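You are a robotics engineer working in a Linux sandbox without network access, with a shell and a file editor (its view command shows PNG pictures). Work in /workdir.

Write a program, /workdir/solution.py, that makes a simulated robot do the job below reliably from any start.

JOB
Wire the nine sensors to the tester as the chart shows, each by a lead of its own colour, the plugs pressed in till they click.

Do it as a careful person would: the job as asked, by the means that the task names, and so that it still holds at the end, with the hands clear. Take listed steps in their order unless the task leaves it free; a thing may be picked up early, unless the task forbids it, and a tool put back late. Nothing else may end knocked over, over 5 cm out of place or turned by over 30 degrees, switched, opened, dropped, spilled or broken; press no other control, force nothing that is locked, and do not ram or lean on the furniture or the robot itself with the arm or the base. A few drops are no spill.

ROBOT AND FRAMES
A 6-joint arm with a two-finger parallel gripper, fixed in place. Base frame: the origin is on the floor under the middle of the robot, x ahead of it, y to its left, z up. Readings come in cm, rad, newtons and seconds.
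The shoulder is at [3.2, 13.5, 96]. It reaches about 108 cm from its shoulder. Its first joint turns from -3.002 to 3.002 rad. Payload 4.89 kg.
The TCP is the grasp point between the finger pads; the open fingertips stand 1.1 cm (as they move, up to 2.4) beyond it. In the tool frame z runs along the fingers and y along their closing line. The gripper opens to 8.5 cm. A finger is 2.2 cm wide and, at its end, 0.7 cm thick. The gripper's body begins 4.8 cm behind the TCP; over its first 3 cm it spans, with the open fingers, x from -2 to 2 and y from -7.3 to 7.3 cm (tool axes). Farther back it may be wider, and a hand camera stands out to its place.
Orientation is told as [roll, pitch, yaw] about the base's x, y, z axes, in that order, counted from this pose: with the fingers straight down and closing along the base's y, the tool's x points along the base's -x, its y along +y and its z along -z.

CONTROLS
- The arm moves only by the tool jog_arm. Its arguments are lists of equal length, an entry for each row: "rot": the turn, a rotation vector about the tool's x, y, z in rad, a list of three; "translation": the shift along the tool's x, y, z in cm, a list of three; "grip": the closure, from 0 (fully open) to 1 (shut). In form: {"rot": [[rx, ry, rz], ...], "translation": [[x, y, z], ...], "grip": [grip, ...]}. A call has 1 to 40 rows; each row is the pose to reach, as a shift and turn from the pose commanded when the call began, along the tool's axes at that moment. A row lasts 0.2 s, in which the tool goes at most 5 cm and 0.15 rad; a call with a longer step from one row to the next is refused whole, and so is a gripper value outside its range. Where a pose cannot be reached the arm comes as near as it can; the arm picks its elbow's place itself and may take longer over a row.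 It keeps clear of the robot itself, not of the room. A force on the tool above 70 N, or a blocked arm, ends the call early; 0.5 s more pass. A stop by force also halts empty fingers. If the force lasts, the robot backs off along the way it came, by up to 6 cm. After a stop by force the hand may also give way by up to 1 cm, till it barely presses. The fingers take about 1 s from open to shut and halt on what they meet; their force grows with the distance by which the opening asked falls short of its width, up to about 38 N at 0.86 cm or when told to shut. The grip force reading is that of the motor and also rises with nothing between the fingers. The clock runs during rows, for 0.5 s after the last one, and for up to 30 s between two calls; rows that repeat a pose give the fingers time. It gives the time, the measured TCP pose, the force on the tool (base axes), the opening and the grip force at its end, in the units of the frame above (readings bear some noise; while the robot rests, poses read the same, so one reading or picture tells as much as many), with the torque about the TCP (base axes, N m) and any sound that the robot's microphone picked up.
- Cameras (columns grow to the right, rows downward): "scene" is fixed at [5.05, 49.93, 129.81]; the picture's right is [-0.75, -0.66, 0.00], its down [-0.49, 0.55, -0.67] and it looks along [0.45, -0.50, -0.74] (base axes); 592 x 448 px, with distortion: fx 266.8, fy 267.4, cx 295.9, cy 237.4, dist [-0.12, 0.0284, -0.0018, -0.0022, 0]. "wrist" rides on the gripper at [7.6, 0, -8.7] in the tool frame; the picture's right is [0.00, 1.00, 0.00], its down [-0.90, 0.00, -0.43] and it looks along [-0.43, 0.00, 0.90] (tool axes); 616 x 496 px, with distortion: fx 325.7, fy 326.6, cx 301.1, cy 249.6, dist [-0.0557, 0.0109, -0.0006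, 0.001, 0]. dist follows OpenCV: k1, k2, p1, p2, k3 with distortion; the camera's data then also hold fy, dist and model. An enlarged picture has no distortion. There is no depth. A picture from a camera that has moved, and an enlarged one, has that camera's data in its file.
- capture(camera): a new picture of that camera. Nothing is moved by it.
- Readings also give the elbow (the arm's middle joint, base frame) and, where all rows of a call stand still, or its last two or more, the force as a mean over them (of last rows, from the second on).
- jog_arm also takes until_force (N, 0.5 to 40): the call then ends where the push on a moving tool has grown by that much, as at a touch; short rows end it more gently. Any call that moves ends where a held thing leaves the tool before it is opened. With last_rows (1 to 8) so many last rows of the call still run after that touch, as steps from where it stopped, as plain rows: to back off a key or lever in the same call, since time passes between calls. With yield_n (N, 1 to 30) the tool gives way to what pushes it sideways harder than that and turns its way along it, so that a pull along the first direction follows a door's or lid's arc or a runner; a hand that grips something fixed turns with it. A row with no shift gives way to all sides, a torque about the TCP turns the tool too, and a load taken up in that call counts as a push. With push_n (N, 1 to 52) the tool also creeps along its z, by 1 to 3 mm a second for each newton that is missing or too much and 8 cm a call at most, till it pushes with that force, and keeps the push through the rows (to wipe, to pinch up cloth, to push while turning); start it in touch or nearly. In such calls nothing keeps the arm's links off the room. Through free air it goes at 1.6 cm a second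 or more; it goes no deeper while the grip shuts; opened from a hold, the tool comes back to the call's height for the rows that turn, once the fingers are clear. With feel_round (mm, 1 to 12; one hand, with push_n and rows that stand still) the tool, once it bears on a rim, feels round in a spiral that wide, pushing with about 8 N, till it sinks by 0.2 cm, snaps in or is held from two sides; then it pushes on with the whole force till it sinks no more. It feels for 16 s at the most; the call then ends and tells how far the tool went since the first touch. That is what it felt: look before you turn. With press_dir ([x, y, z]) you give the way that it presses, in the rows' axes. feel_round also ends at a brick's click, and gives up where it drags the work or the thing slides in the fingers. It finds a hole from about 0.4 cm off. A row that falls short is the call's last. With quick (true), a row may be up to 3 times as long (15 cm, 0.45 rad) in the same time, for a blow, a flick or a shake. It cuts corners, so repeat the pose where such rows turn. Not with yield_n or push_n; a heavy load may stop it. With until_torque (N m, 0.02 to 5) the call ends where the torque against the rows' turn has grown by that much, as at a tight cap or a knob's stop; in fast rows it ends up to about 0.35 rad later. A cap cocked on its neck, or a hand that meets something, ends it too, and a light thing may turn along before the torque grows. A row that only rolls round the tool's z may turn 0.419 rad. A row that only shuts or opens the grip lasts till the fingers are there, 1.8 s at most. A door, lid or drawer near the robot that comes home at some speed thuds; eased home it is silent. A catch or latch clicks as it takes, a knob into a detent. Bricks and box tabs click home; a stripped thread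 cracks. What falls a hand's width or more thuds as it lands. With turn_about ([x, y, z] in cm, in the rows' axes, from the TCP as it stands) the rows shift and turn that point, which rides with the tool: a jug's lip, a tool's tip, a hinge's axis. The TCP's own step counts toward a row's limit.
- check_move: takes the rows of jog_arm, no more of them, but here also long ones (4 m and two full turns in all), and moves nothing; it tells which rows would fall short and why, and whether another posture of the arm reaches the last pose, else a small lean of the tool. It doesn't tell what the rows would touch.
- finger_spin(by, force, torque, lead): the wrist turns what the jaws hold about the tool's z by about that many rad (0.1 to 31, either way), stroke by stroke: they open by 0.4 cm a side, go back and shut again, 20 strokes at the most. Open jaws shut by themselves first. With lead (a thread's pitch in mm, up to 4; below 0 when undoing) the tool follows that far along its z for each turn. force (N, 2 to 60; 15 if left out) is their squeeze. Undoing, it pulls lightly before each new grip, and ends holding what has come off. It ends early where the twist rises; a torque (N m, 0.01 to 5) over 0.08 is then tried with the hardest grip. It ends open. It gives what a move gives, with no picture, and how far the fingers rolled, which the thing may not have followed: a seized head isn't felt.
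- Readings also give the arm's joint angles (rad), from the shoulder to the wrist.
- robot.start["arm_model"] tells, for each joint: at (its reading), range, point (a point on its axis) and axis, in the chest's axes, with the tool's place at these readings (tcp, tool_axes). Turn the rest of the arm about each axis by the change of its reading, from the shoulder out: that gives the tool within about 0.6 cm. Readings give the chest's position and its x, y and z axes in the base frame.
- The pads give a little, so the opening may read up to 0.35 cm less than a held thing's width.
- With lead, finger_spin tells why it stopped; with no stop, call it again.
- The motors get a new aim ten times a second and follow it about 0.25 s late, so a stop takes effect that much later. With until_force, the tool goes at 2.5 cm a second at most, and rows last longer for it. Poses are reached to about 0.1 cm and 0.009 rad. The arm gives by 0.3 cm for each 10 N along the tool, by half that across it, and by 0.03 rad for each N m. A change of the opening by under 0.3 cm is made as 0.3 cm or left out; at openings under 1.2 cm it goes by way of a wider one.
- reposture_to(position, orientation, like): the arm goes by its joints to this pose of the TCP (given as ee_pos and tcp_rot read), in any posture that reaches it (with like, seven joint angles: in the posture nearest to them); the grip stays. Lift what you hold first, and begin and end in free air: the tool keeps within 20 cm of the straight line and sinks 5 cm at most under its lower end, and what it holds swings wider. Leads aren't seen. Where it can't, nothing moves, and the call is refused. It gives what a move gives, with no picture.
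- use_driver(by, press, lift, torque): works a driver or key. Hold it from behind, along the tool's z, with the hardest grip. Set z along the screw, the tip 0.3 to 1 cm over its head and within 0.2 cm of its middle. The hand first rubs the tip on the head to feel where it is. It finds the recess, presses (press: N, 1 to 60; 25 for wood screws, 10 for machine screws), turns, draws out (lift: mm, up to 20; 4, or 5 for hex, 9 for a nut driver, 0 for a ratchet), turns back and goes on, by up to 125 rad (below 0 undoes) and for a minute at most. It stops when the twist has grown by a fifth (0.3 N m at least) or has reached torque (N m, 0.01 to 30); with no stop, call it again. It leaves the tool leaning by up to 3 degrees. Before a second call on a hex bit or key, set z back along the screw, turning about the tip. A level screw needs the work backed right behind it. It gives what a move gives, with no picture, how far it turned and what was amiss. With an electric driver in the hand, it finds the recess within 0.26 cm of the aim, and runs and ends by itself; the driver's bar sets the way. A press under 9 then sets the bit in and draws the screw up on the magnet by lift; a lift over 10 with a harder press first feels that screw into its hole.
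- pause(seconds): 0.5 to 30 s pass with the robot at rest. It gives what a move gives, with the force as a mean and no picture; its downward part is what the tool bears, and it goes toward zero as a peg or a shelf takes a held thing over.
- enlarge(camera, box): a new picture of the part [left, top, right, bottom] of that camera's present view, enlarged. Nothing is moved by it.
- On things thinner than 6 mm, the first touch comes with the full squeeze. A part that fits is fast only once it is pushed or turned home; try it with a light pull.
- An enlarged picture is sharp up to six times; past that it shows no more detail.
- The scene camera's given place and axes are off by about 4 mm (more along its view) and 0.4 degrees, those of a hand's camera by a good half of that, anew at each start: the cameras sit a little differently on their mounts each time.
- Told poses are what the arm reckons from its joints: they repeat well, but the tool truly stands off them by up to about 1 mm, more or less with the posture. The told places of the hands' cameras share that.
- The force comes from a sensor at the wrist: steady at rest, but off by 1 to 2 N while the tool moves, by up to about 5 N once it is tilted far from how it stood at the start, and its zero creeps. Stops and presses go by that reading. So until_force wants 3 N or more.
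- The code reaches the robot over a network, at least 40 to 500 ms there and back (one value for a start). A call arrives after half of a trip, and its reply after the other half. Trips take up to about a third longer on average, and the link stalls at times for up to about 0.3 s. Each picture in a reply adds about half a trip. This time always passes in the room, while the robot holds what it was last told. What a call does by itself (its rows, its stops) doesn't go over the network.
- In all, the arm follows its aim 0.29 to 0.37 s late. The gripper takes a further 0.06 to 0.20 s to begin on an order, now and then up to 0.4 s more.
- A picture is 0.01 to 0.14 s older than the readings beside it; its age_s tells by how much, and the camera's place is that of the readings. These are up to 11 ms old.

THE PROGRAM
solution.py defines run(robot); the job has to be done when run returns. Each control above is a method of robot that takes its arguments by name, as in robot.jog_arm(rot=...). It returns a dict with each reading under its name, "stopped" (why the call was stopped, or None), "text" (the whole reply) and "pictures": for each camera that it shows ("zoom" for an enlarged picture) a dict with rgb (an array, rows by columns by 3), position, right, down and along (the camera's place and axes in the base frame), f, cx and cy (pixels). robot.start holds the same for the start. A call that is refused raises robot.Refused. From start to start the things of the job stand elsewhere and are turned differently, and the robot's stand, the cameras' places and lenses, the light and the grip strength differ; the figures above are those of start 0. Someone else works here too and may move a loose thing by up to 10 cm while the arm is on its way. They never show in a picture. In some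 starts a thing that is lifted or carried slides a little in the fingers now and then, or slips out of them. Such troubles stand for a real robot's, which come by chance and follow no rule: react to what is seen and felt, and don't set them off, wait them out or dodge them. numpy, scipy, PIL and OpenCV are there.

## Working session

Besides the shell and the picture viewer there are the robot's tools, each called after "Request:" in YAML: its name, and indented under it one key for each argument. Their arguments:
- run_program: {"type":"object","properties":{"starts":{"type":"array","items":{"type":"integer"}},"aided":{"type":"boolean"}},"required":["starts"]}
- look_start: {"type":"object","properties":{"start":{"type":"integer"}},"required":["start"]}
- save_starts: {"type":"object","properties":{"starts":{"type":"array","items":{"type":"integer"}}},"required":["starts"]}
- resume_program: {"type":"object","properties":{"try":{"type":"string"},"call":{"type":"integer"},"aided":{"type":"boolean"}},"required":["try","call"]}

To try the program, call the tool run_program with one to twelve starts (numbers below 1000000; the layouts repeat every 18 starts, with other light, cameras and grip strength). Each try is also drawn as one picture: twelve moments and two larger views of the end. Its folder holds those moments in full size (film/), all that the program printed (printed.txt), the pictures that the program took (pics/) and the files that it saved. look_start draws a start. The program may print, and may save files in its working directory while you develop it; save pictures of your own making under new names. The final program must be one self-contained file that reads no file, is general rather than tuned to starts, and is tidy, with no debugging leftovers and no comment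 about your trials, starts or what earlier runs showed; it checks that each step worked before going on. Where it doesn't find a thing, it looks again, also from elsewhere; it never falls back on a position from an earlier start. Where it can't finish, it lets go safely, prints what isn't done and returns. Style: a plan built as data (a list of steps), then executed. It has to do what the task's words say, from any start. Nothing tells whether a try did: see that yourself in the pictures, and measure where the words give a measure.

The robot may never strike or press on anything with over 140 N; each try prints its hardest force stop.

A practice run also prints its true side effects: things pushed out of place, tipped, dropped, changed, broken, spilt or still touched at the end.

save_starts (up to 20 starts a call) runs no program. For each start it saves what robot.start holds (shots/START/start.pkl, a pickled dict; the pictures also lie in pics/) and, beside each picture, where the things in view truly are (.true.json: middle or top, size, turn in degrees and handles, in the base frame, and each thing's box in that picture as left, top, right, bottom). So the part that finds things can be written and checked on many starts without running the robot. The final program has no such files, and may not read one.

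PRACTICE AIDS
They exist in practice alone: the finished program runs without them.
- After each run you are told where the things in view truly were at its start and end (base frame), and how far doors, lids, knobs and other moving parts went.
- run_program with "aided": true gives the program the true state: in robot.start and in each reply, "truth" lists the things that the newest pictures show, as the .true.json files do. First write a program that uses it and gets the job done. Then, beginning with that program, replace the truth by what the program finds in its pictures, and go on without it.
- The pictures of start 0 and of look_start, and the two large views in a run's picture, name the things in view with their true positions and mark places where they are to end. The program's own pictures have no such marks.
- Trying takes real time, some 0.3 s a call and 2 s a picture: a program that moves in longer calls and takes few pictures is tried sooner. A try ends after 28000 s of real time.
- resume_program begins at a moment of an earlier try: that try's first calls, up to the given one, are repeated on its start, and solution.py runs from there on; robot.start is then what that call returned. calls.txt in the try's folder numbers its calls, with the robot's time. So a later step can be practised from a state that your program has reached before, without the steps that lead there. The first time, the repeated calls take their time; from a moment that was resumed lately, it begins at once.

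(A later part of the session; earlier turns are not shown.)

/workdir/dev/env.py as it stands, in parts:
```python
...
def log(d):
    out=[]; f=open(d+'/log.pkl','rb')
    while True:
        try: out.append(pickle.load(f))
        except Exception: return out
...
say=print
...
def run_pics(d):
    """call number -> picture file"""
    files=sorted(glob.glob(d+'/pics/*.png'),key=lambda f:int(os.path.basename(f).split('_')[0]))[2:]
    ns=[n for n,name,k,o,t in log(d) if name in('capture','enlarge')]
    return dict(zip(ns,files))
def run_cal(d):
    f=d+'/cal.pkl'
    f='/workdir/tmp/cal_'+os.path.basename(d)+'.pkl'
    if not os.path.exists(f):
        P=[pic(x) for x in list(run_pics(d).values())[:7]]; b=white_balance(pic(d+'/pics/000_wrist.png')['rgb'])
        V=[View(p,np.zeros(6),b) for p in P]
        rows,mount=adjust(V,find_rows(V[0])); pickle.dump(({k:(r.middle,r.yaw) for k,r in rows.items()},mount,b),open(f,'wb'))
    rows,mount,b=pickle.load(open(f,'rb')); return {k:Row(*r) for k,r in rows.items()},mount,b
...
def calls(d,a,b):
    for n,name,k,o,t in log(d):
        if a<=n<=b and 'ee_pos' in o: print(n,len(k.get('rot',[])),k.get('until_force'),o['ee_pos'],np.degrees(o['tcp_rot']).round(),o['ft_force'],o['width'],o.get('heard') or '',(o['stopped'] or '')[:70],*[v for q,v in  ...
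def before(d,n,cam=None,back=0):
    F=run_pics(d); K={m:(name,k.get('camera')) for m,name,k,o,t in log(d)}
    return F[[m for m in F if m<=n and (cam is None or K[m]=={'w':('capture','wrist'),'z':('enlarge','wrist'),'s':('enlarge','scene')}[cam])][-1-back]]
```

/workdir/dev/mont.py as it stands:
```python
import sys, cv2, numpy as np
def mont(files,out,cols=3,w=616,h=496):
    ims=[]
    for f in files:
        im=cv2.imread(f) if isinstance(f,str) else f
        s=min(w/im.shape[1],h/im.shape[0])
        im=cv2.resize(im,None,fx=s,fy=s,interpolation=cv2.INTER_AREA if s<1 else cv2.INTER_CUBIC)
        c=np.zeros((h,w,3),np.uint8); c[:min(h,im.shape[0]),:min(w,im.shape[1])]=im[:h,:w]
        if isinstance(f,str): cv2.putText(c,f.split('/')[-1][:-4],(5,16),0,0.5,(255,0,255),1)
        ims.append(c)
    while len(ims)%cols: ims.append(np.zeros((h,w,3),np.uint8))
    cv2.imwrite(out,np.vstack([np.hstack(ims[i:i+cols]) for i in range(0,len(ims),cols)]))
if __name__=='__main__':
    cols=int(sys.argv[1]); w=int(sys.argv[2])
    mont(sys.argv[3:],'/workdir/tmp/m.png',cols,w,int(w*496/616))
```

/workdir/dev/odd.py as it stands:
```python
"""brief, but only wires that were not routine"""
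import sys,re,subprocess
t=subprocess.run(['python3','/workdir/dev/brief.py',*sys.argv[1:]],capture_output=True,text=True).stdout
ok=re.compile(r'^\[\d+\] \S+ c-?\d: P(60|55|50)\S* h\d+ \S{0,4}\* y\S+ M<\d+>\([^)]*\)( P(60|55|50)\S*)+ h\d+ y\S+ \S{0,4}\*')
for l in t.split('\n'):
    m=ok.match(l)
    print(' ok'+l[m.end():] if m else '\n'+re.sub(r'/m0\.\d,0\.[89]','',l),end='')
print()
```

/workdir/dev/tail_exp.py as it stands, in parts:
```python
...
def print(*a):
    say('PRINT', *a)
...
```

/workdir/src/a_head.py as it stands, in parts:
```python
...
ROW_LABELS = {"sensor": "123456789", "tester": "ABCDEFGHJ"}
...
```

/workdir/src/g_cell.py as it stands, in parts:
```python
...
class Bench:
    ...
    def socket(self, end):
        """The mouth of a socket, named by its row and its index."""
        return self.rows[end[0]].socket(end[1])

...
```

View /workdir/tmp/m.png

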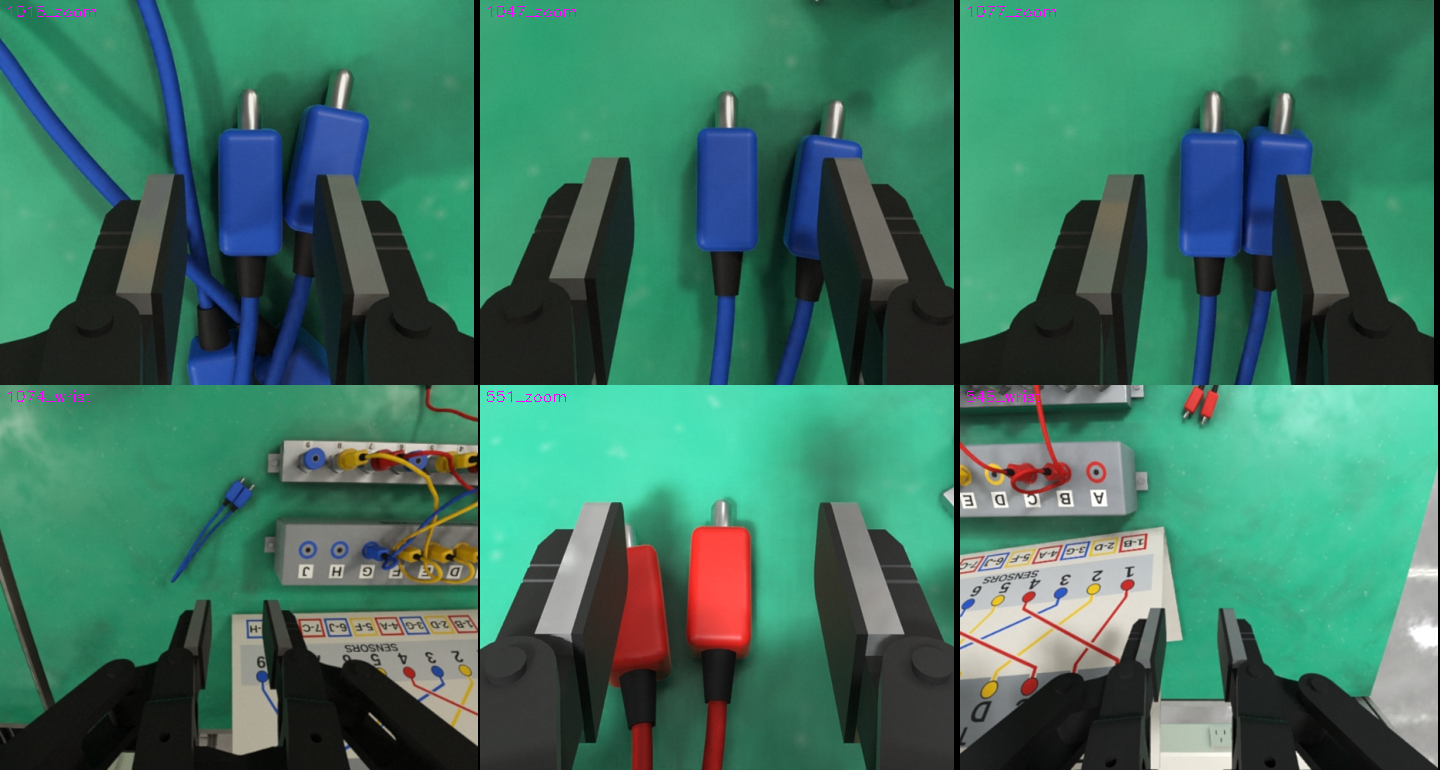

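```bash
cd /workdir && python3 dev/odd.py runs/018_start7 | cut -c1-1500 | head -12; python3 - <<'E'
exec(open('dev/env.py').read())
d='runs/018_start7'
for n,name,kk,o,t in log(d):
    if 'thud' in str(o.get('heard')): print(n,o.get('heard'))
E
sed -n 300,352p runs/018_start7/say.txt | cut -c1-170
```

```text
== runs/018_start7
[18] 2-D c1: P60 h59 -.8* y-105/-128 M<45>(16 -3 t15 d25 r5) P45/c2 h43 y105 -.5*
[68] 7-C c-1: P60 h59 h56 -.5* y105/124 M<95>(22 -1 t-12 d19 r-1) P50 h58 y-108 -.5*
[119] 1-B c1: P15/c5 h14 P60 P60 P60 h70 h67 -.8* y-105/-124 M<169>(22 -1 t-14) P50 h56 y-103/2 h51 -.0>-1.0 H1 h58 !<192>slid_in_the_fingers M<209>(12 7 t58 d1 r53) P15/c5 P15/c5 h- P15/c5 h15 P15/c5 h14 !<250>badly_in_the_fingers M<265>(21 1 t43) P15/c5 h14 P15/c5 h14 P15/c5 h14 !<304>badly_in_the_fingers M<319>(20 1 t40) <323>UNPLUGGED h55 * y-105/-116 M<341>(18 2 t38) P15/c5 h14 P15/c5 h14 P15/c5 h14 !<380>badly_in_the_fingers M<395>(20 4 t48) P15/c5 h15 P15/c5 h14 P15/c5 h14 !<434>badly_in_the_fingers M<449>(20 3 t49) P15/c5 h14 P15/c5 h14 P15/c5 h15 !<488>badly_in_the_fingers M<503>(20 4 t48) <507>UNPLUGGED h60 -.6* y-105/-124 M<526>(19 1 t38) P15/c5 h13 P15/c5 h14 P15/c5 h15 !<565>badly_in_the_fingers M<580>(21 1 t37) P15/c5 h14 P15/c5 h14 P15/c5 h14 !<619>badly_in_the_fingers M<634>(20 1 t41) P15/c5 h14 P15/c5 h14 P15/c5 h14 !<673>badly_in_the_fingers <682>PRINT Wiring 1-B: it did not work in several attempts. ok ok ok
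[843] 3-G c-1: P60 h60 -.2* y90/124 M<870>(18 -2 t26 d16 r5) P50/c2 !<876>not_where_it_was M<886>(12 -2 t33 d34 r-41) P15/c5 h12 P50/c2 !<909>not_where_it_was M<919>(10 -1 t62 d36 r-53) P45/c4 h44 y101 -.7*
[942] 9-H c1: !<945>not_where_it_was
[951] 9-H c1: P15/c5 <955>MISS [ 0.04 -0.02 1.07] 2.6 !<955>hold_of_the_plug
[961] 9-H c-0: P45/c18 h- !<971>out_of_the_fingers
[979] 9-H c1: P30/c5 <983>MISS [-0.08 -0.01 1.07] 3.8 !<983>hold_of_the_plug
[989] 9-H c1: P30/c5 <993>MISS [0.05 0.02 1.05] 3.8 !<993>hold_of_the_plug
[999] 9-H c1: P30/c5 <1003>MISS [0.01 0.06 1.04] 3.8 !<1003>hold_of_the_plug
971 thud
973 thud, thud
 855  1978  2968   held (array([-0.52,  0.05,  2.41]), 59.2) 0.99 0.98
 857  1985  2983   held (array([-0.52,  0.05,  2.41]), 59.2) 0.93 0.89
 859  1990  2993   push 0.3 [ 0.1   0.01 -0.21] [-0.9  1.7  2.6] False
 860  1992  3000   push 1.2 [-0.05  0.03 -1.04] [-8.2 -0.8 28.1] True
 864  2004  3016   yaw 90.0 lane 124.0
 868  2011  3023   fits [(array([66.56, 28.02, 74.96]), np.float64(0.93))]
 870  2015  3026   MATE along 18.28 front -1.57 turn 25.92 dip 16.07 roll 5.25
 873  2021  3035   flat 0.95
 873  2021  3035   close 0.95
 873  2021  3035 pick 50.0 2.17 0.48 [-9.48 23.37 -5.94] [-0.68  0.73  0.  ]
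 876  2027  3045   flat 0.01
 876  2027  3045   close 0.01
 876  2027  3045 TROUBLE the plug is not where it was
 884  2043  3063   fits [(array([70.75, 23.14, 75.6 ]), np.float64(0.98))]
 886  2046  3066   MATE along 11.9 front -2.32 turn 32.93 dip 33.75 roll -41.32
 889  2054  3070   flat 0.56
 889  2054  3071   close 0.87
 889  2054  3071 pick 15.0 5.45 0.07 [-4.68 19.16 -5.08] [-0.8   0.32 -0.51]
 893  2059  3080   held (array([ 0.4 , -0.08,  2.49]), 11.6) 0.95 0.43
 903  2081  3107   fits [(array([64.96, 26.59, 74.84]), np.float64(0.94))]
 906  2090  3116   flat 1.0
 906  2090  3116   close 1.0
 906  2090  3116 pick 50.0 2.1 0.4 [-10.36  22.3   -5.94] [-0.88  0.47  0.  ]
 909  2095  3123   flat 0.05
 909  2095  3123   close 0.06
 909  2095  3123 TROUBLE the plug is not where it was
 917  2110  3134   fits [(array([70.62, 20.54, 75.46]), np.float64(0.98))]
 919  2113  3137   MATE along 9.81 front -0.76 turn 62.14 dip 35.81 roll -52.96
 922  2119  3141   flat 0.47
 922  2119  3141   close 0.89
 922  2119  3141 pick 45.0 3.51 0.08 [-4.84 16.56 -5.17] [-0.82 -0.09 -0.56]
 926  2124  3156   held (array([ 0.06, -0.02,  2.32]), 43.5) 0.93 0.84
 926  2124  3156   yaw 100.79 cost 0.39
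 929  2146  3197   held (array([ 0.06, -0.02,  2.32]), 43.5) 0.93 0.86
 931  2153  3213   held (array([ 0.06, -0.02,  2.32]), 43.5) 0.93 0.85
 933  2159  3221   push 0.3 [ 0.1  -0.04 -0.69] [1.7 0.9 0.1] False
 934  2161  3225   push 1.2 [ 0.08 -0.08 -1.02] [ 4.2 -0.5 22.5] True
 942  2180  3241 WIRE 9-H curl 1.0 False
 945  2190  3247   flat 0.12
 945  2190  3247   close 0.12
 945  2190  3247 TROUBLE the plug is not where it was
 951  2207  3258 WIRE 9-H curl 0.65 False
 954  2214  3263   flat 0.67
 954  2214  3263   close 0.9
 954  2214  3263 pick 15.0 5.0 0.17 [  5.38 -27.    -5.72] [-0.74  0.66 -0.17]
 955  2216  3266   MISS [ 0.04 -0.02  1.07] 2.6
 955  2216  3266 TROUBLE the fingers did not get hold of the plug
 961  2228  3279 WIRE 9-H curl -0.47 False
 964  2240  3287   flat 0.86
 964  2240  3287   close 0.86
 964  2240  3287 pick 45.0 18.16 0.05 [  8.98 -31.07  -5.95] [ 0.83 -0.56  0.  ]
 968  2245  3298   held None 0.85 0.55
 971  2267  3337 TROUBLE the plug slipped out of the fingers
```

```bash
cd /workdir && python3 - <<'E'
exec(open('dev/env.py').read())
d='runs/018_start7'
calls(d,962,978)
mont([before(d,942,'w'),before(d,951,'w'),before(d,964,'z'),before(d,968,'z'),before(d,873,'z'),before(d,876,'z'),before(d,265,'w'),before(d,192,'z'),before(d,192,'s')],'tmp/m.png',3,520,415)
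E
```

```text
962 25 None [82.51, -27.18, 84.97] [-25.  42. 130.] [-1.4, 0.8, 1.1] 2.6  
963 2 7 [82.37, -27.15, 78.97] [-25.  42. 130.] [-1.8, 1.5, 0.7] 2.6  
965 2 6 [82.73, -26.62, 77.25] [-25.  42. 130.] [-2.8, 0.8, 4.3] 2.6  
966 1 None [82.78, -26.64, 77.46] [-25.  43. 130.] [-1.2, 1.4, 9.0] 1.47  
967 1 7 [82.43, -27.18, 78.89] [-25.  42. 130.] [-1.6, 1.8, 0.3] 1.47  
969 7 7 [83.51, -27.39, 101.37] [ -7.  12. 127.] [-0.7, 0.5, -0.3] 1.47  
970 6 7 [68.27, -28.01, 108.42] [  0.  -0. 120.] [-0.6, 0.6, 0.6] 1.47  
971 36 None [68.27, -28.0, 108.45] [  0.  -0. 120.] [-0.6, 0.8, 0.7] 0.0 thud stopped in row 1: the held thing left the tool; the commanded pose is 
973 1 None [68.27, -28.0, 108.45] [  0.  -0. 120.] [-0.6, 0.6, 0.4] 2.6 thud, thud 
974 17 None [74.25, -27.96, 102.61] [-0.  6.  0.] [-1.0, 0.0, 0.0] 2.6  
976 6 None [69.99, -5.08, 102.6] [-0.  6.  0.] [-0.6, -0.5, -0.3] 2.6  
978 6 None [84.64, -27.13, 103.12] [ 0. -6. -0.] [-0.9, 0.1, 0.3] 2.6  
```

View /workdir/tmp/m.png

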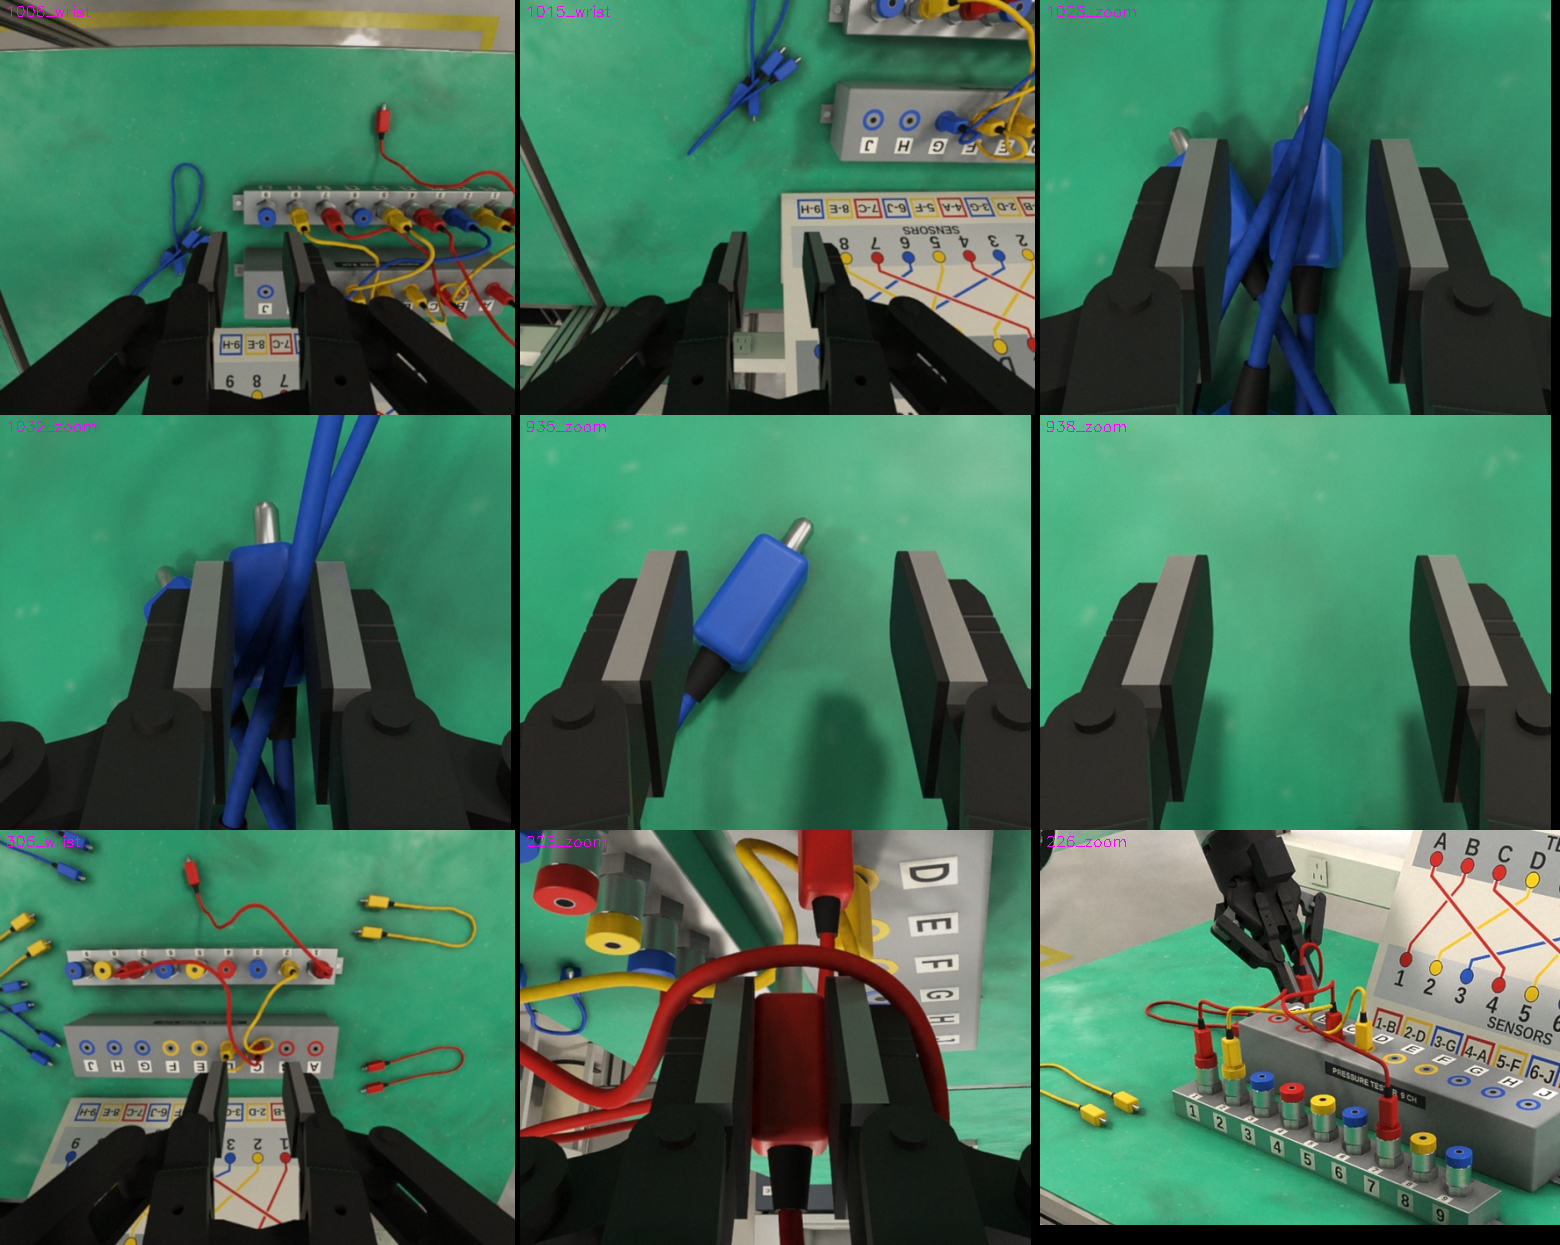

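```bash
cd /workdir && python3 - <<'E'
exec(open('dev/env.py').read())
d='runs/018_start7'
F=run_pics(d)
rows,mount,b=run_cal(d); print(rows['sensor'].middle, rows['sensor'].yaw)
for n,name,k,o,t in log(d):
    if n in (968,970,971,972,973,975):
        print(n,name,o.get('clock'),o.get('finger_force'),[(x['name'],x['centre']) for x in o.get('truth') or [] if 'blue' in x['name'] and x['centre'][1]<-15])
    if n==971: print(o['text'][-420:])
mont([F[972],F[975]],'tmp/m.png',2,600,480)
for d in sorted(glob.glob('runs/01[678]_start*')):
    print(d,[(n,o['ee_pos'],o.get('heard')) for n,name,k,o,t in log(d) if 'left the tool' in o.get('text','') or 'thud' in str(o.get('heard'))])
E
```

```text
[75.47  3.98 80.64] 4.1458969707656406e-05
968 enlarge None None [('blue lead', [84.9, -29.7, 78.5]), ('blue plug', [80.1, -22.9, 75.2]), ('blue plug', [81.3, -21.7, 75.2])]
970 jog_arm 2266.3 28.2 [('blue lead', [86.8, -26.3, 75.6]), ('blue plug', [79.3, -21.0, 74.8]), ('blue plug', [80.7, -19.3, 74.7])]
971 jog_arm 2266.9 21.3 [('blue lead', [86.8, -26.3, 75.6]), ('blue plug', [79.3, -21.0, 74.8]), ('blue plug', [80.7, -19.3, 74.7])]
 0.8, 0.7]
moment: [-0.13, -0.09, -0.03]
width: 0.0
finger_force: 21.3
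joint angles: [-0.621, 0.435, 0.0, 1.183, 1.614, 1.569, -2.714]
elbow: [21.0, -9.8, 134.61]
joints allow a turn about the tool's z of: [5.76, -0.349]
chest position: [0.0, 0.0, 96.0]
chest axes: [[1.0, 0.0, 0.0], [0.0, 1.0, 0.0], [0.0, 0.0, 1.0]]
heard: thud
stopped in row 1: the held thing left the tool; the commanded pose is now the measured one
972 enlarge None None [('blue lead', [86.8, -26.3, 75.6]), ('blue plug', [79.3, -21.0, 74.8]), ('blue plug', [80.7, -19.3, 74.7])]
973 jog_arm 2268.5 0.1 [('blue lead', [86.8, -26.3, 75.6]), ('blue plug', [79.3, -21.0, 74.8]), ('blue plug', [80.7, -19.3, 74.7])]
975 capture None None [('blue lead', [86.8, -26.3, 75.6]), ('blue plug', [79.3, -21.0, 74.8])]
runs/016_start0 []
runs/016_start10 []
runs/016_start17 [(597, [56.68, 28.46, 107.76], 'thud')]
runs/016_start9 []
runs/017_start10 []
runs/017_start14 []
runs/017_start2 []
runs/017_start9 []
runs/018_start1 []
runs/018_start14 []
runs/018_start16 []
runs/018_start17 []
runs/018_start2 []
runs/018_start3 []
runs/018_start7 [(971, [68.27, -28.0, 108.45], 'thud'), (973, [68.27, -28.0, 108.45], 'thud, thud')]
runs/018_start9 []
```

View /workdir/tmp/m.png

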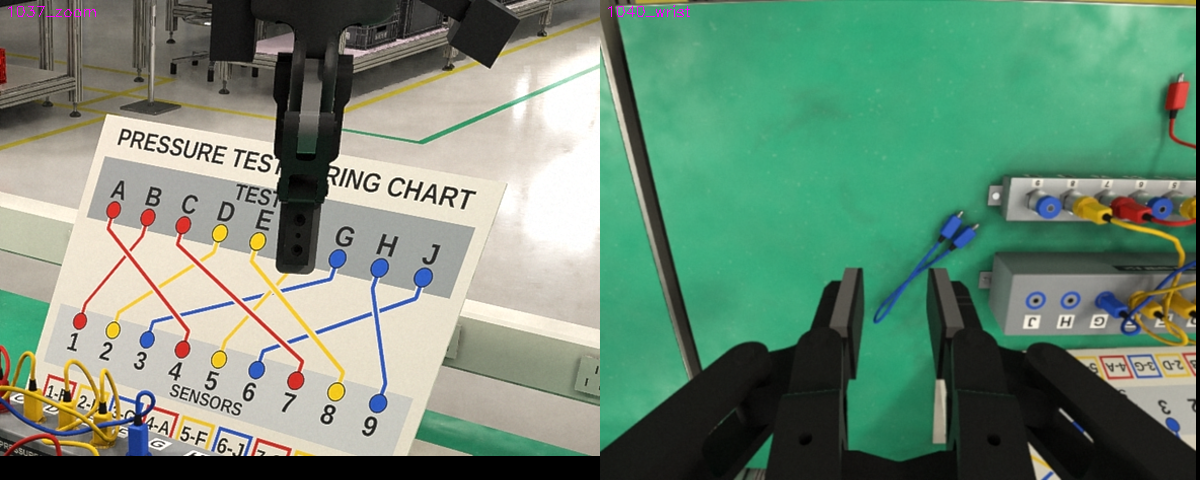

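```bash
cd /workdir && cat > dev/seat.py <<'E'
exec(open('/workdir/dev/env.py').read())
for d in sys.argv[1:]:
    rows,mount,b=run_cal(d); H={}
    for n,name,k,o,t in log(d):
        if name not in('capture','enlarge'): continue
        for x in o.get('truth') or []:
            if 'plug' in x['name'] and 81<x['centre'][2]<83.2:
                for kind,r in rows.items():
                    for i in range(9):
                        if np.linalg.norm((r.socket(i)-x['centre'])[:2])<0.6:
                            h=H.setdefault(ROW_LABELS[kind][i],[])
                            v=(x['centre'][2],x['tilt'])
                            if not h or h[-1][1][0]!=v[0]: h.append((n,v))
    print(d,len(H))
    for q,h in sorted(H.items()):
        lim=82.15 if q.isdigit() else 82.55
        if max(v[0] for n,v in h)>lim: print('  ',q,' '.join(f'{n}:{v[0]}/{v[1]}' for n,v in h))
E
python3 dev/seat.py runs/018_*; cat runs/018_start9/printed.txt | tail -3
```

```text
runs/018_start1 10
   8 142:82.2/0
runs/018_start14 10
runs/018_start16 10
   B 267:82.6/1
   E 189:82.6/5
runs/018_start17 10
runs/018_start2 8
   G 66:82.6/1
runs/018_start3 10
   E 218:82.5/3 253:82.6/2
runs/018_start7 10
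   1 165:82.0/0 337:82.3/0 522:82.0/0
   B 1272:82.8/11 1314:82.7/1
runs/018_start9 10
   C 122:82.6/4 350:82.7/4
```

```bash
cd /workdir && python3 - <<'E'
exec(open('dev/env.py').read())
import re
def show(d,n):
    L=[l for l in open(d+'/say.txt') if re.search('push|SHOULDER|HOLE',l) and int(l.split()[0])<n]
    print(d); print(''.join(L[-2:]),end='')
    m=int(L[-1].split()[0]); calls(d,m,m+4)
show('runs/018_start1',142); show('runs/018_start16',267); show('runs/018_start16',189); show('runs/018_start2',66); show('runs/018_start7',337);show('runs/018_start9',122)
E
grep -h "push.*True" runs/018_*/say.txt | sed 's/[][]/ /g' | awk '{printf "%s:%s/%s ", $5,$8,$11}'
```

```text
runs/018_start1
 112   283   489   push 1.2 [ 0.06  0.07 -1.02] [ 1.5  1.7 24.9] True
 136   344   593   push 0.3 [ 0.02  0.   -0.91] [-2.7  0.1  8.1] True
136 8 10 [70.99, -14.71, 83.95] [ -0. -31. 105.] [-2.7, 0.1, 8.1] 1.4 snap 
137 1 None [70.99, -14.71, 83.95] [ -0. -31. 105.] [-1.3, -1.3, -2.9] 1.4  
138 1 None [71.0, -14.72, 84.04] [ -0. -31. 105.] [-1.6, -1.2, -0.6] 2.6  
139 1 6 [71.45, -16.7, 87.54] [ -0. -31. 105.] [-1.2, 0.3, -0.8] 2.6  
140 4 5 [71.53, -16.75, 100.43] [ -0. -31. 105.] [-2.1, -0.8, -0.9] 2.6  
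runs/018_start16
 236   623  1175   push 1.2 [-0.03  0.04 -1.01] [-6.4 -3.1 23.9] True
 261   696  1303   push 0.3 [-0.02  0.07 -0.88] [-0.4 -1.1 -6.3] True
261 8 10 [77.63, 6.42, 84.36] [  -0.  -36. -163.] [-0.4, -1.1, -6.3] 1.41 snap stopped in row 8: the force on the tool changed by as much as was aske
262 1 None [77.62, 6.4, 84.42] [  -0.  -36. -163.] [-0.4, -0.8, -8.7] 1.41  
263 1 None [77.62, 6.4, 84.43] [  -0.  -36. -163.] [-0.5, -1.1, -0.3] 2.56  
264 1 6 [79.9, 7.04, 87.91] [   0.  -36. -164.] [-1.2, -1.4, -1.1] 2.6  
265 4 5 [75.45, 7.12, 100.87] [   0.  -36. -164.] [-0.3, -0.7, -1.2] 2.6  
runs/018_start16
 187   503   887   SHOULDER 0.47 [ 0.1  -0.16  0.45] [-2.3 -1.7 38.8] False
 188   505   892   SHOULDER 0.55 [ 0.2  -0.26  0.13] [ 0.4 -3.4 49.9] False
188 4 None [76.85, -6.9, 86.47] [  0. -45. 138.] [0.4, -3.4, 49.9] 0.55  
190 1 None [76.86, -6.86, 86.5] [  1. -45. 138.] [3.0, -5.4, -6.6] 0.55  
191 1 None [76.84, -6.87, 86.51] [  0. -44. 138.] [-1.8, 0.0, -1.1] 2.56  
192 1 10 [77.5, -7.38, 84.13] [  0. -45. 138.] [-2.1, 1.1, 0.1] 2.56  
runs/018_start2
  35   105   242   push 1.2 [ 0.01 -0.06 -1.07] [-4.  -0.4 27.2] True
  60   171   344   push 0.3 [-0.01  0.06 -0.93] [-3.3  2.3 -7.9] True
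60 9 10 [77.0, -20.53, 84.41] [ -0. -38. 124.] [-3.3, 2.3, -7.9] 1.41 snap stopped in row 9: the force on the tool changed by as much as was aske
61 1 None [76.97, -20.55, 84.5] [ -0. -38. 124.] [-2.0, 4.2, -10.0] 1.41  
62 1 None [76.97, -20.54, 84.5] [ -0. -38. 124.] [-3.6, 2.9, -0.9] 2.6  
63 1 6 [78.33, -22.66, 87.88] [ -0. -38. 124.] [-3.5, 2.2, -1.6] 2.6  
64 4 5 [73.87, -22.63, 100.87] [ -0. -38. 124.] [-3.3, 2.5, -1.6] 2.6  
runs/018_start7
 187   491   870   HOLE 1.22
 331   802  1318   push 0.3 [ 0.02  0.02 -0.89] [ 1.2 -0.5 -5.2] True
331 9 10 [75.97, 21.7, 83.82] [   0.  -34. -105.] [1.2, -0.5, -5.2] 1.4 snap stopped in row 9: the force on the tool changed by as much as was aske
332 1 None [75.97, 21.68, 83.87] [   0.  -34. -105.] [0.7, 0.2, -8.8] 1.4  
333 1 None [75.97, 21.66, 83.92] [   0.  -34. -105.] [0.6, -1.1, -0.1] 2.6  
334 1 6 [76.46, 23.86, 87.5] [   0.  -34. -105.] [0.9, -1.1, -0.6] 2.6  
335 4 5 [76.49, 23.92, 100.39] [   0.  -34. -105.] [0.3, -0.6, -0.8] 2.6  
runs/018_start9
 115   300   562   push 0.3 [ 0.04 -0.02 -0.49] [-1.5 -0.4  1.4] False
 116   303   568   push 1.2 [ 0.05 -0.02 -0.96] [-4.8 -0.7 25.8] True
116 8 35 [86.66, 3.41, 84.28] [   1.  -39. -116.] [-4.8, -0.7, 25.8] 1.4 snap 
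117 2 None [86.65, 3.38, 84.28] [   1.  -39. -116.] [-1.6, -0.7, -0.2] 1.4  
118 1 None [86.64, 3.37, 84.37] [   1.  -39. -116.] [-0.9, -0.1, 1.2] 2.6  
119 1 6 [87.15, 4.54, 85.93] [   1.  -39. -116.] [-0.9, -0.8, 0.1] 2.6  
120 4 5 [84.11, 4.42, 98.94] [   1.  -39. -116.] [-0.5, -0.1, 1.3] 2.6  
1.2:-0.99/25.3 1.2:-1./26.9 1.2:-1.01/27.7 1.2:-1.02/24.9 0.3:-0.91/8.1 0.3:-1./7.5 1.2:-1.01/24.9 1.2:-1./21.2 1.2:-1.05/22.6 1.2:-0.98/23.5 1.2:-1.02/25.1 0.3:-0.99/7.1 1.2:-0.99/25. 1.2:-1.05/24.4 1.2:-1.05/25.1 1.2:-1.03/23.8 1.2:-1.03/24.1 1.2:-1.02/26.3 1.2:-0.99/26.5 1.2:-1.01/26.1 1.2:-1.04/28. 1.2:-0.96/26.5 1.2:-1.03/25.8 1.2:-1.01/29.6 0.3:-1./0.9 1.2:-0.81/31.9 1.2:-1.04/25.3 1.2:-0.95/28. 1.2:-1.09/25.4 1.2:-0.99/18.4 1.2:-1.03/27.5 1.2:-0.98/28.2 1.2:-1.02/27.2 1.2:-0.94/26.7 1.2:-1.06/28.3 1.2:-0.96/28. 1.2:-1.05/26.5 1.2:-0.97/24.2 1.2:-1.03/27.9 1.2:-0.99/24.1 1.2:-1.06/24.6 1.2:-0.96/27.9 1.2:-1.01/23.9 0.3:-0.88/-6.3 1.2:-1.06/26. 1.2:-1.01/22. 1.2:-1.05/25.3 1.2:-0.94/27.6 1.2:-1./27.4 0.3:-0.98/7.9 1.2:-1.05/20.7 1.2:-0.99/23.8 1.2:-1.05/26.3 1.2:-1./24.6 1.2:-1.1/28. 1.2:-1.06/24.5 1.2:-1.08/26.5 1.2:-1.02/27.7 1.2:-1.1/28.4 1.2:-0.97/24.1 1.2:-1.05/25.8 0.3:-0.91/9.7 1.2:-1.11/25.1 1.2:-1.02/24.7 1.2:-1.1/28.7 1.2:-1.06/19.1 1.2:-1.06/28.8 1.2:-0.97/21.4 1.2:-1.03/23.9 1.2:-1./26. 1.2:-1.11/27.1 1.2:-1./24.9 1.2:-1.07/27.2 0.3:-0.93/-7.9 0.3:-0.97/9.6 1.2:-1.02/23.9 1.2:-1.04/23.5 1.2:-1.04/28.2 1.2:-1.06/23. 1.2:-1.06/20.2 1.2:-1.09/25.2 1.2:-0.99/20. 1.2:-1.07/26.6 1.2:-1.04/26.4 1.2:-1.05/22.5 0.3:-0.95/10.2 1.2:-1.06/23.6 1.2:-1.04/23.2 1.2:-1.02/28.7 1.2:-1./26.8 1.2:-1.02/23.4 1.2:-1./23.7 1.2:-1.02/27.3 0.3:-0.88/8.8 1.2:-1.04/24.8 1.2:-1./27.1 1.2:-1.02/22. 1.2:-1.01/28.7 1.2:-1.02/21.5 1.2:-1.02/24.3 1.2:-1.01/24. 1.2:-1.08/26.5 1.2:-1.02/26.9 1.2:-1.02/18.5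 1.2:-0.98/25. 1.2:-1.02/27.9 1.2:-0.95/23.8 1.2:-1.06/19.9 0.3:-0.89/-5.2 1.2:-1.03/25.9 1.2:-1.03/20.7 1.2:-0.97/23.6 1.2:-1.07/27.3 1.2:-0.99/22.5 0.3:-1.05/9.9 1.2:-0.97/25.3 1.2:-1.04/28.1 1.2:-1.02/22.5 1.2:-1.02/25.1 1.2:-1.03/20.6 1.2:-1.1/22.5 0.3:-0.95/8.7 1.2:-0.96/25.8 1.2:-1.07/19.8 1.2:-1.1/18.8 1.2:-1.03/22.9 1.2:-1.02/21.9 1.2:-1.04/22.7 0.3:-0.95/8.2 1.2:-1.04/25.7 1.2:-1.01/20.2 1.2:-1.06/26. 1.2:-1.02/21.1 1.2:-1.05/21.3 1.2:-1.02/24.9 1.2:-1.11/17.5 1.2:-1.02/22.6 
```

```bash
cd /workdir
sed -n 1,75p src/e_plugs.py; grep -n "^def " src/e_plugs.py; sed -n '/^def plug_up_close/,/^def joined/p' src/e_plugs.py | head -75; cat dev/mock.py | head -80
```

```text
# ---------------------------------------------------------------- plugs

CABLE_TINT = {"red": -0.02, "yellow": 0.25, "blue": 0.1}     # a thin cable blurs into the green
FINGER_ROW = 0.03      # the fingers hide the wrist picture below this slope from its axis


@dataclass
class Plug:
    """A plug's body: z points to the pin, y along the line on which fingers close on it."""
    colour: str
    centre: np.ndarray
    axes: np.ndarray

    @property
    def way(self):
        return self.axes[:, 2]

    @property
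    def tip(self):
        return self.centre + (HALF_BODY[2] + PIN) * self.way

    @property
    def tail(self):
        return self.centre - (HALF_BODY[2] + BOOT) * self.way

    @property
    def lean(self):
        """In the tool's frame: 0 if it lies across the fingers, a right angle if it points along them."""
        return float(np.arctan2(self.way[2], self.way[0]))

    @property
    def fit_to_press(self):
        """In the tool's frame: whether the hand would stay off a socket while the plug goes home in it."""
        return 0.65 < self.lean < 1.6 and -0.6 < (PAD_CORNER - self.centre) @ self.way < HALF_BODY[2] - 0.05

    def rolled(self, angle):
        return Plug(self.colour, self.centre, self.axes @ turn(angle * UP))

    def carried(self, pose):
        """The plug, given in the tool's frame, in the base frame."""
        return Plug(self.colour, pose[0] + pose[1] @ self.centre, pose[1] @ self.axes)

    def seen_from(self, pose):
        """The plug, given in the base frame, in the tool's frame."""
        return Plug(self.colour, (self.centre - pose[0]) @ pose[1], pose[1].T @ self.axes)


def level_plug(colour, centre, way):
    """A plug with its y level."""
    side = unit(np.cross(way, UP + [1e-6, 0, 0]))
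    return Plug(colour, np.asarray(centre, float), np.stack([np.cross(side, way), side, way], 1))


def plug_in_hand(colour, lean, centre=(-0.5, 0.0, 2.3)):
    """A plug between the fingers, in the tool's frame."""
    return Plug(colour, np.multiply(centre, [1, 0, 1]), turn([0, np.pi / 2 - lean, 0]))


def seated_plug(colour, mouth):
    return level_plug(colour, mouth + HALF_BODY[2] * UP, -UP)


def above_fingers(view, points, margin=25):
    c = (points - view.position) @ view.axes
    return view.shows(points, margin) & (c[..., 1] < FINGER_ROW * c[..., 2])


def directions(dips):
    return np.array([np.cos(dip) * heading(yaw) - np.sin(dip) * UP for dip in dips
                     for yaw in np.linspace(-np.pi, np.pi, max(4, int(48 * np.cos(dip))), endpoint=False)])


def thick_places(views, colour, heights):
    """Points at these heights where every view shows something of the colour as thick as a plug."""
    places = None
48:def level_plug(colour, centre, way):
54:def plug_in_hand(colour, lean, centre=(-0.5, 0.0, 2.3)):
59:def seated_plug(colour, mouth):
63:def above_fingers(view, points, margin=25):
68:def directions(dips):
73:def thick_places(views, colour, heights):
87:def likeness(view, colour, places, ways):
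107:def spot_plugs(views, colour, places, ways):
121:def plug_parts():
137:def outline(view, plug, names):
158:def outline_edges(view, plug, reach, gripped=False):
185:def fit_plug(views, plug, slack, reaches=(0.7, 0.4, 0.2, 0.15, 0.1), gripped=False):
212:def lying_plugs(view, in_sight):
225:def plugs_in_space(views, colour, heights, dips, allowed):
236:def plug_up_close(view, plug):
251:def gripped_plug(view, pose, guess, roll):
273:def joined(view, plug, other):
282:def stands(view, plug):
def plug_up_close(view, plug):
    """A loose plug as a close view shows it, or None. The hand may have pressed it flat by its cable."""
    way = heading(yaw_of(plug.way))
    flat = level_plug(plug.colour, [*plug.centre[:2], BENCH_Z + HALF_BODY[0]], way)
    best, best_match = fit_plug([view], flat, FLAT_SLACK)
    say("  flat", best_match)
    for start in (plug, best.rolled(0.5), best.rolled(-0.5)):
        if best_match < 0.85:
            seen, match = fit_plug([view], start, LOOSE_SLACK)
            if match - 0.1 > best_match and min(seen.tip[2], seen.centre[2] - 0.4) > BENCH_Z - 0.1:
                best, best_match = seen, match - 0.1
    say("  close", best_match)
    return best if best_match > 0.62 else None


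def gripped_plug(view, pose, guess, roll):
    """Where the plug sits between the fingers, in the tool's frame, or None if the view does not tell.

    Cables in front of the plug can mimic its edges, so only a much better match overrules the guess."""
    known = plug_in_hand(guess.colour, guess.lean, guess.centre)
    _, kept = fit_plug([view], known.rolled(roll).carried(pose), (0.01, 0.1, 0.01, 0.02, 0.003, 0.01),
                       (0.1, 0.06, 0.04), gripped=True)
    best, best_match = guess if kept > 0.72 else None, np.clip(0.6 + 0.4 * kept, 0.85, 0.93)
    leans = sorted(np.arange(-0.1, 1.6, 0.2), key=lambda lean: abs(lean - guess.lean))
    starts = [known] + [plug_in_hand(guess.colour, lean) for lean in leans]
    for shift, start in itertools.product((0, -0.8, 0.8, -1.5, 1.5), starts):
        plug = Plug(guess.colour, start.centre + shift * start.way, start.axes).rolled(roll).carried(pose)
        plug, _ = fit_plug([view], plug, (0.01, 0.1, 1.0, 0.01, 0.01, 0.01), (0.5, 0.25), gripped=True)
        plug, match = fit_plug([view], plug, (9, 9, 9, 0.02, 9, 0.01), (0.15, 0.1, 0.06, 0.04), gripped=True)
        if match > best_match:
            best, best_match = plug.seen_from(pose), match
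        if max(match, kept) > 0.95:
            break
    say("  held", best and (best.centre, round(np.degrees(best.lean), 1).item()), best_match, kept)
    return best


def joined(view, plug, other):
"""kinematic smoke test: python3 dev/mock.py layout [failure rate] [seed]"""
import os,sys
exec(open('/workdir/dev/env.py').read())
K=int(sys.argv[1]); P=float(sys.argv[2]) if len(sys.argv)>2 else 0; rng=np.random.default_rng(int(sys.argv[3]) if len(sys.argv)>3 else 0)
D=f'/workdir/runs/012_start{K}'
exec(open('/workdir/solution.py').read())
os.makedirs(f'/workdir/tmp/mock{K}',exist_ok=True); os.chdir(f'/workdir/tmp/mock{K}'); open('say.txt','w')
B=load_bench(D); L0=list(B.loose); paint0=B.paint.copy(); PIC=pic(D+'/pics/000_wrist.png')
class Mock:
    class Refused(Exception): pass
    def __init__(s):
        s.start=log(D)[0][3]; s.start['pictures']={'wrist':PIC,'scene':pic(D+'/pics/000_scene.png')}; s.pose=pose_of(s.start)
    def jog_arm(s,rot,translation,grip,until_force=None,**k):
        p,R=s.pose; assert len(rot)<=40
        poses=[(p+R@t,R@turn(r)) for r,t in zip(rot,translation)]
        for a,b in zip([s.pose]+poses,poses): assert np.linalg.norm(a[0]-b[0])<=5 and np.linalg.norm(turn_between(a[1],b[1]))<=0.15
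        c=[B.clearance(q,2.6,fingers=False) for q in poses]
        if min(c)<0.3: q=poses[np.argmin(c)]; say('CLEAR',min(c),B.frame.local(q[0]).round(),np.degrees(B.linkage.angles(q)).round())
        s.pose=poses[-1]
        stop='x' if until_force and rng.random()<P/4 else None
        return dict(ee_pos=s.pose[0],tcp_rot=Rotation.from_matrix(s.pose[1]@TOOL_DOWN).as_euler('xyz'),ft_force=rng.normal(size=3)*8,width=(1.3 if rng.random()>P/8 else 0) if grip[-1]==1 else 8.5*(1-grip[-1]),heard='snap' if (until_force==35 or 0.9<grip[-1]<1) and rng.random()>P else None,stopped=stop,text='',clock=0)
    def capture(s,camera,box=None):
        p,R=s.pose; q=dict(PIC,position=p+R@CAMERA,right=R@[0,1,0],down=R@[-.9,0,-.43],along=R@[-.43,0,.9])
        return dict(pictures={'wrist':q,'zoom':q})
    enlarge=capture
def survey(s): s.bench=B
Job.survey=survey
Bench.update=lambda s,v: P and (setattr(s,'loose',list(L0)))
if len(sys.argv)>2: choose_order=lambda b:[4,2,7,8,1,6,5,0,3]
plug_up_close=lambda v,p: p if rng.random()>P else None
gripped_plug=lambda v,pose,g,r: g if rng.random()>P else None
def plugs_in_space(views,colour,heights,dips,allowed):
    w=sys._getframe(2).f_locals['wire']
    if not w.lanes or rng.random()<P: return []
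    a=B.socket(w.ends[0])
    if len(heights)>9: return [level_plug(colour,a-4*B.frame.axes[:,0],unit([-.3,0,-1]))]
    return [level_plug(colour,[*(a+20.5*w.lane)[:2],74.7],turn(-0.35*np.sign(w.lane@B.frame.axes[:,1])*UP)@w.lane)]
_j,_s=joined,stands
joined=lambda *a:(_j(*a),rng.random()>P)[1]
stands=lambda *a:(_s(*a),rng.random()>P*5)[1]
run(Mock())
os.system(f'python3 /workdir/dev/brief.py /workdir/tmp/mock{K}')
```

```bash
cd /workdir && grep -c RETREAT runs/018_*/say.txt | tr '\n' ' '; grep -h RETREAT runs/018_start{14,16}/say.txt | cut -c1-80; python3 - <<'E'
exec(open('dev/env.py').read())
for d in ('runs/018_start14','runs/018_start16'):
    n=[int(l.split()[0]) for l in open(d+'/say.txt') if 'RETREAT stop 3' in l][0]
    calls(d,n-6,n+6)
E
```

```text
runs/018_start1/say.txt:0 runs/018_start14/say.txt:12 runs/018_start16/say.txt:7 runs/018_start17/say.txt:0 runs/018_start2/say.txt:2 runs/018_start3/say.txt:0 runs/018_start7/say.txt:0 runs/018_start9/say.txt:0  205   489   901   RETREAT stop 0 [ 1.2 -0.7 -1.3]
 206   491   906   RETREAT stop 1 [ 1.7 -1.6  2.8]
 207   492   911   RETREAT stop 2 [ 1.5 -0.7  0.6]
 208   494   915   RETREAT stop 3 [ 2.5 -0.1  1.2]
 209   496   920   RETREAT stop 4 [ 2.  -2.   0.9]
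 210   497   924   RETREAT stop 5 [ 2.3 -0.9  1.8]
 211   498   926   RETREAT stop 6 [ 3.3 -2.4  0.6]
 368   892  1648   RETREAT stop 0 [-0.8  1.5 -2.5]
 369   895  1655   RETREAT stop 1 [-0.2  1.7 -3.7]
 370   897  1662   RETREAT stop 2 [-1.5  3.1 -3.7]
 371   899  1667   RETREAT stop 3 [ 0.5  1.6 -2.2]
 372   903  1676   RETREAT stop 4 [-1.2  1.2 -2.5]
 207   536  1008   RETREAT stop 0 [-0.1  1.3  0. ]
 208   537  1013   RETREAT stop 1 [-0.4  2.3  0.2]
 209   540  1022   RETREAT stop 2 [-4.   2.7  0.6]
 210   542  1030   RETREAT stop 3 [-0.9  0.7 -0.7]
 211   543  1035   RETREAT stop 4 [ 0.3 -0.7 -0.7]
 212   544  1041   RETREAT stop 5 [-0.1 -0.7 -0.9]
 213   547  1051   RETREAT stop 6 [-3.1  2.9  0. ]
202 2 None [77.74, 6.46, 84.12] [   0.  -39. -164.] [3.3, 2.0, -1.4] 1.4  
203 1 None [77.71, 6.4, 84.23] [   1.  -40. -164.] [0.8, -0.9, 0.7] 2.57  
204 1 6 [77.71, 6.4, 84.22] [   1.  -40. -164.] [0.9, -0.6, 0.7] 2.57  
205 4 5 [76.93, 6.41, 88.39] [   1.  -40. -164.] [1.2, -0.7, -1.3] 2.57  stopped in row 3: the force on the tool changed by as much as was aske
206 4 5 [77.47, 6.47, 86.43] [   1.  -40. -164.] [1.7, -1.6, 2.8] 2.6  stopped in row 1: the force on the tool changed by as much as was aske
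207 4 5 [77.59, 6.8, 86.05] [   1.  -40. -164.] [1.5, -0.7, 0.6] 2.6  stopped in row 2: the force on the tool changed by as much as was aske
208 4 5 [77.99, 5.74, 85.8] [   1.  -40. -164.] [2.5, -0.1, 1.2] 2.6  stopped in row 1: the force on the tool changed by as much as was aske
209 4 5 [77.48, 7.38, 85.52] [   1.  -40. -164.] [2.0, -2.0, 0.9] 2.64  stopped in row 1: the force on the tool changed by as much as was aske
210 4 5 [77.21, 7.1, 85.51] [   1.  -39. -164.] [2.3, -0.9, 1.8] 2.6  stopped in row 1: the force on the tool changed by as much as was aske
211 4 5 [77.24, 7.25, 85.43] [   1.  -40. -164.] [3.3, -2.4, 0.6] 2.64  stopped in row 1: the force on the tool changed by as much as was aske
212 4 30 [74.74, 6.45, 97.21] [   0.  -40. -164.] [0.6, -1.0, 0.6] 2.6  
213 23 None [60.06, -6.58, 102.51] [ 0.  6. -0.] [0.4, -0.3, -0.3] 2.6  
204 2 None [77.69, -7.57, 83.74] [ -1. -50. 139.] [-1.3, 0.8, -3.5] 1.41  
205 1 None [77.66, -7.56, 83.93] [ -1. -50. 139.] [-2.2, 0.2, 0.1] 2.53  
206 1 6 [77.66, -7.55, 83.92] [ -1. -50. 139.] [-2.3, 0.7, 0.1] 2.53  
207 4 5 [76.62, -7.56, 84.56] [ -1. -50. 139.] [-0.1, 1.3, 0.0] 2.6  stopped in row 2: the force on the tool changed by as much as was aske
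208 4 5 [76.51, -7.51, 84.77] [ -1. -50. 139.] [-0.4, 2.3, 0.2] 2.6  stopped in row 2: the force on the tool changed by as much as was aske
209 5 5 [78.74, -8.78, 84.75] [ -1. -43. 139.] [-4.0, 2.7, 0.6] 2.56  stopped in row 2: the force on the tool changed by as much as was aske
210 4 5 [76.75, -9.53, 84.85] [ -1. -41. 139.] [-0.9, 0.7, -0.7] 2.56  stopped in row 1: the force on the tool changed by as much as was aske
211 5 5 [76.81, -9.33, 84.83] [ -0. -41. 138.] [0.3, -0.7, -0.7] 2.56  stopped in row 1: the force on the tool changed by as much as was aske
212 5 5 [76.81, -9.33, 84.84] [ -0. -41. 138.] [-0.1, -0.7, -0.9] 2.56  stopped in row 1: the force on the tool changed by as much as was aske
213 4 5 [78.34, -10.66, 84.86] [ -1. -41. 139.] [-3.1, 2.9, 0.0] 2.56  stopped in row 1: the force on the tool changed by as much as was aske
214 5 30 [76.17, -7.56, 96.74] [ -0. -40. 139.] [-1.1, 0.6, -1.9] 2.6  
215 20 None [60.3, -1.47, 102.44] [-0.  6. -0.] [-0.6, -0.6, -0.3] 2.6  
```

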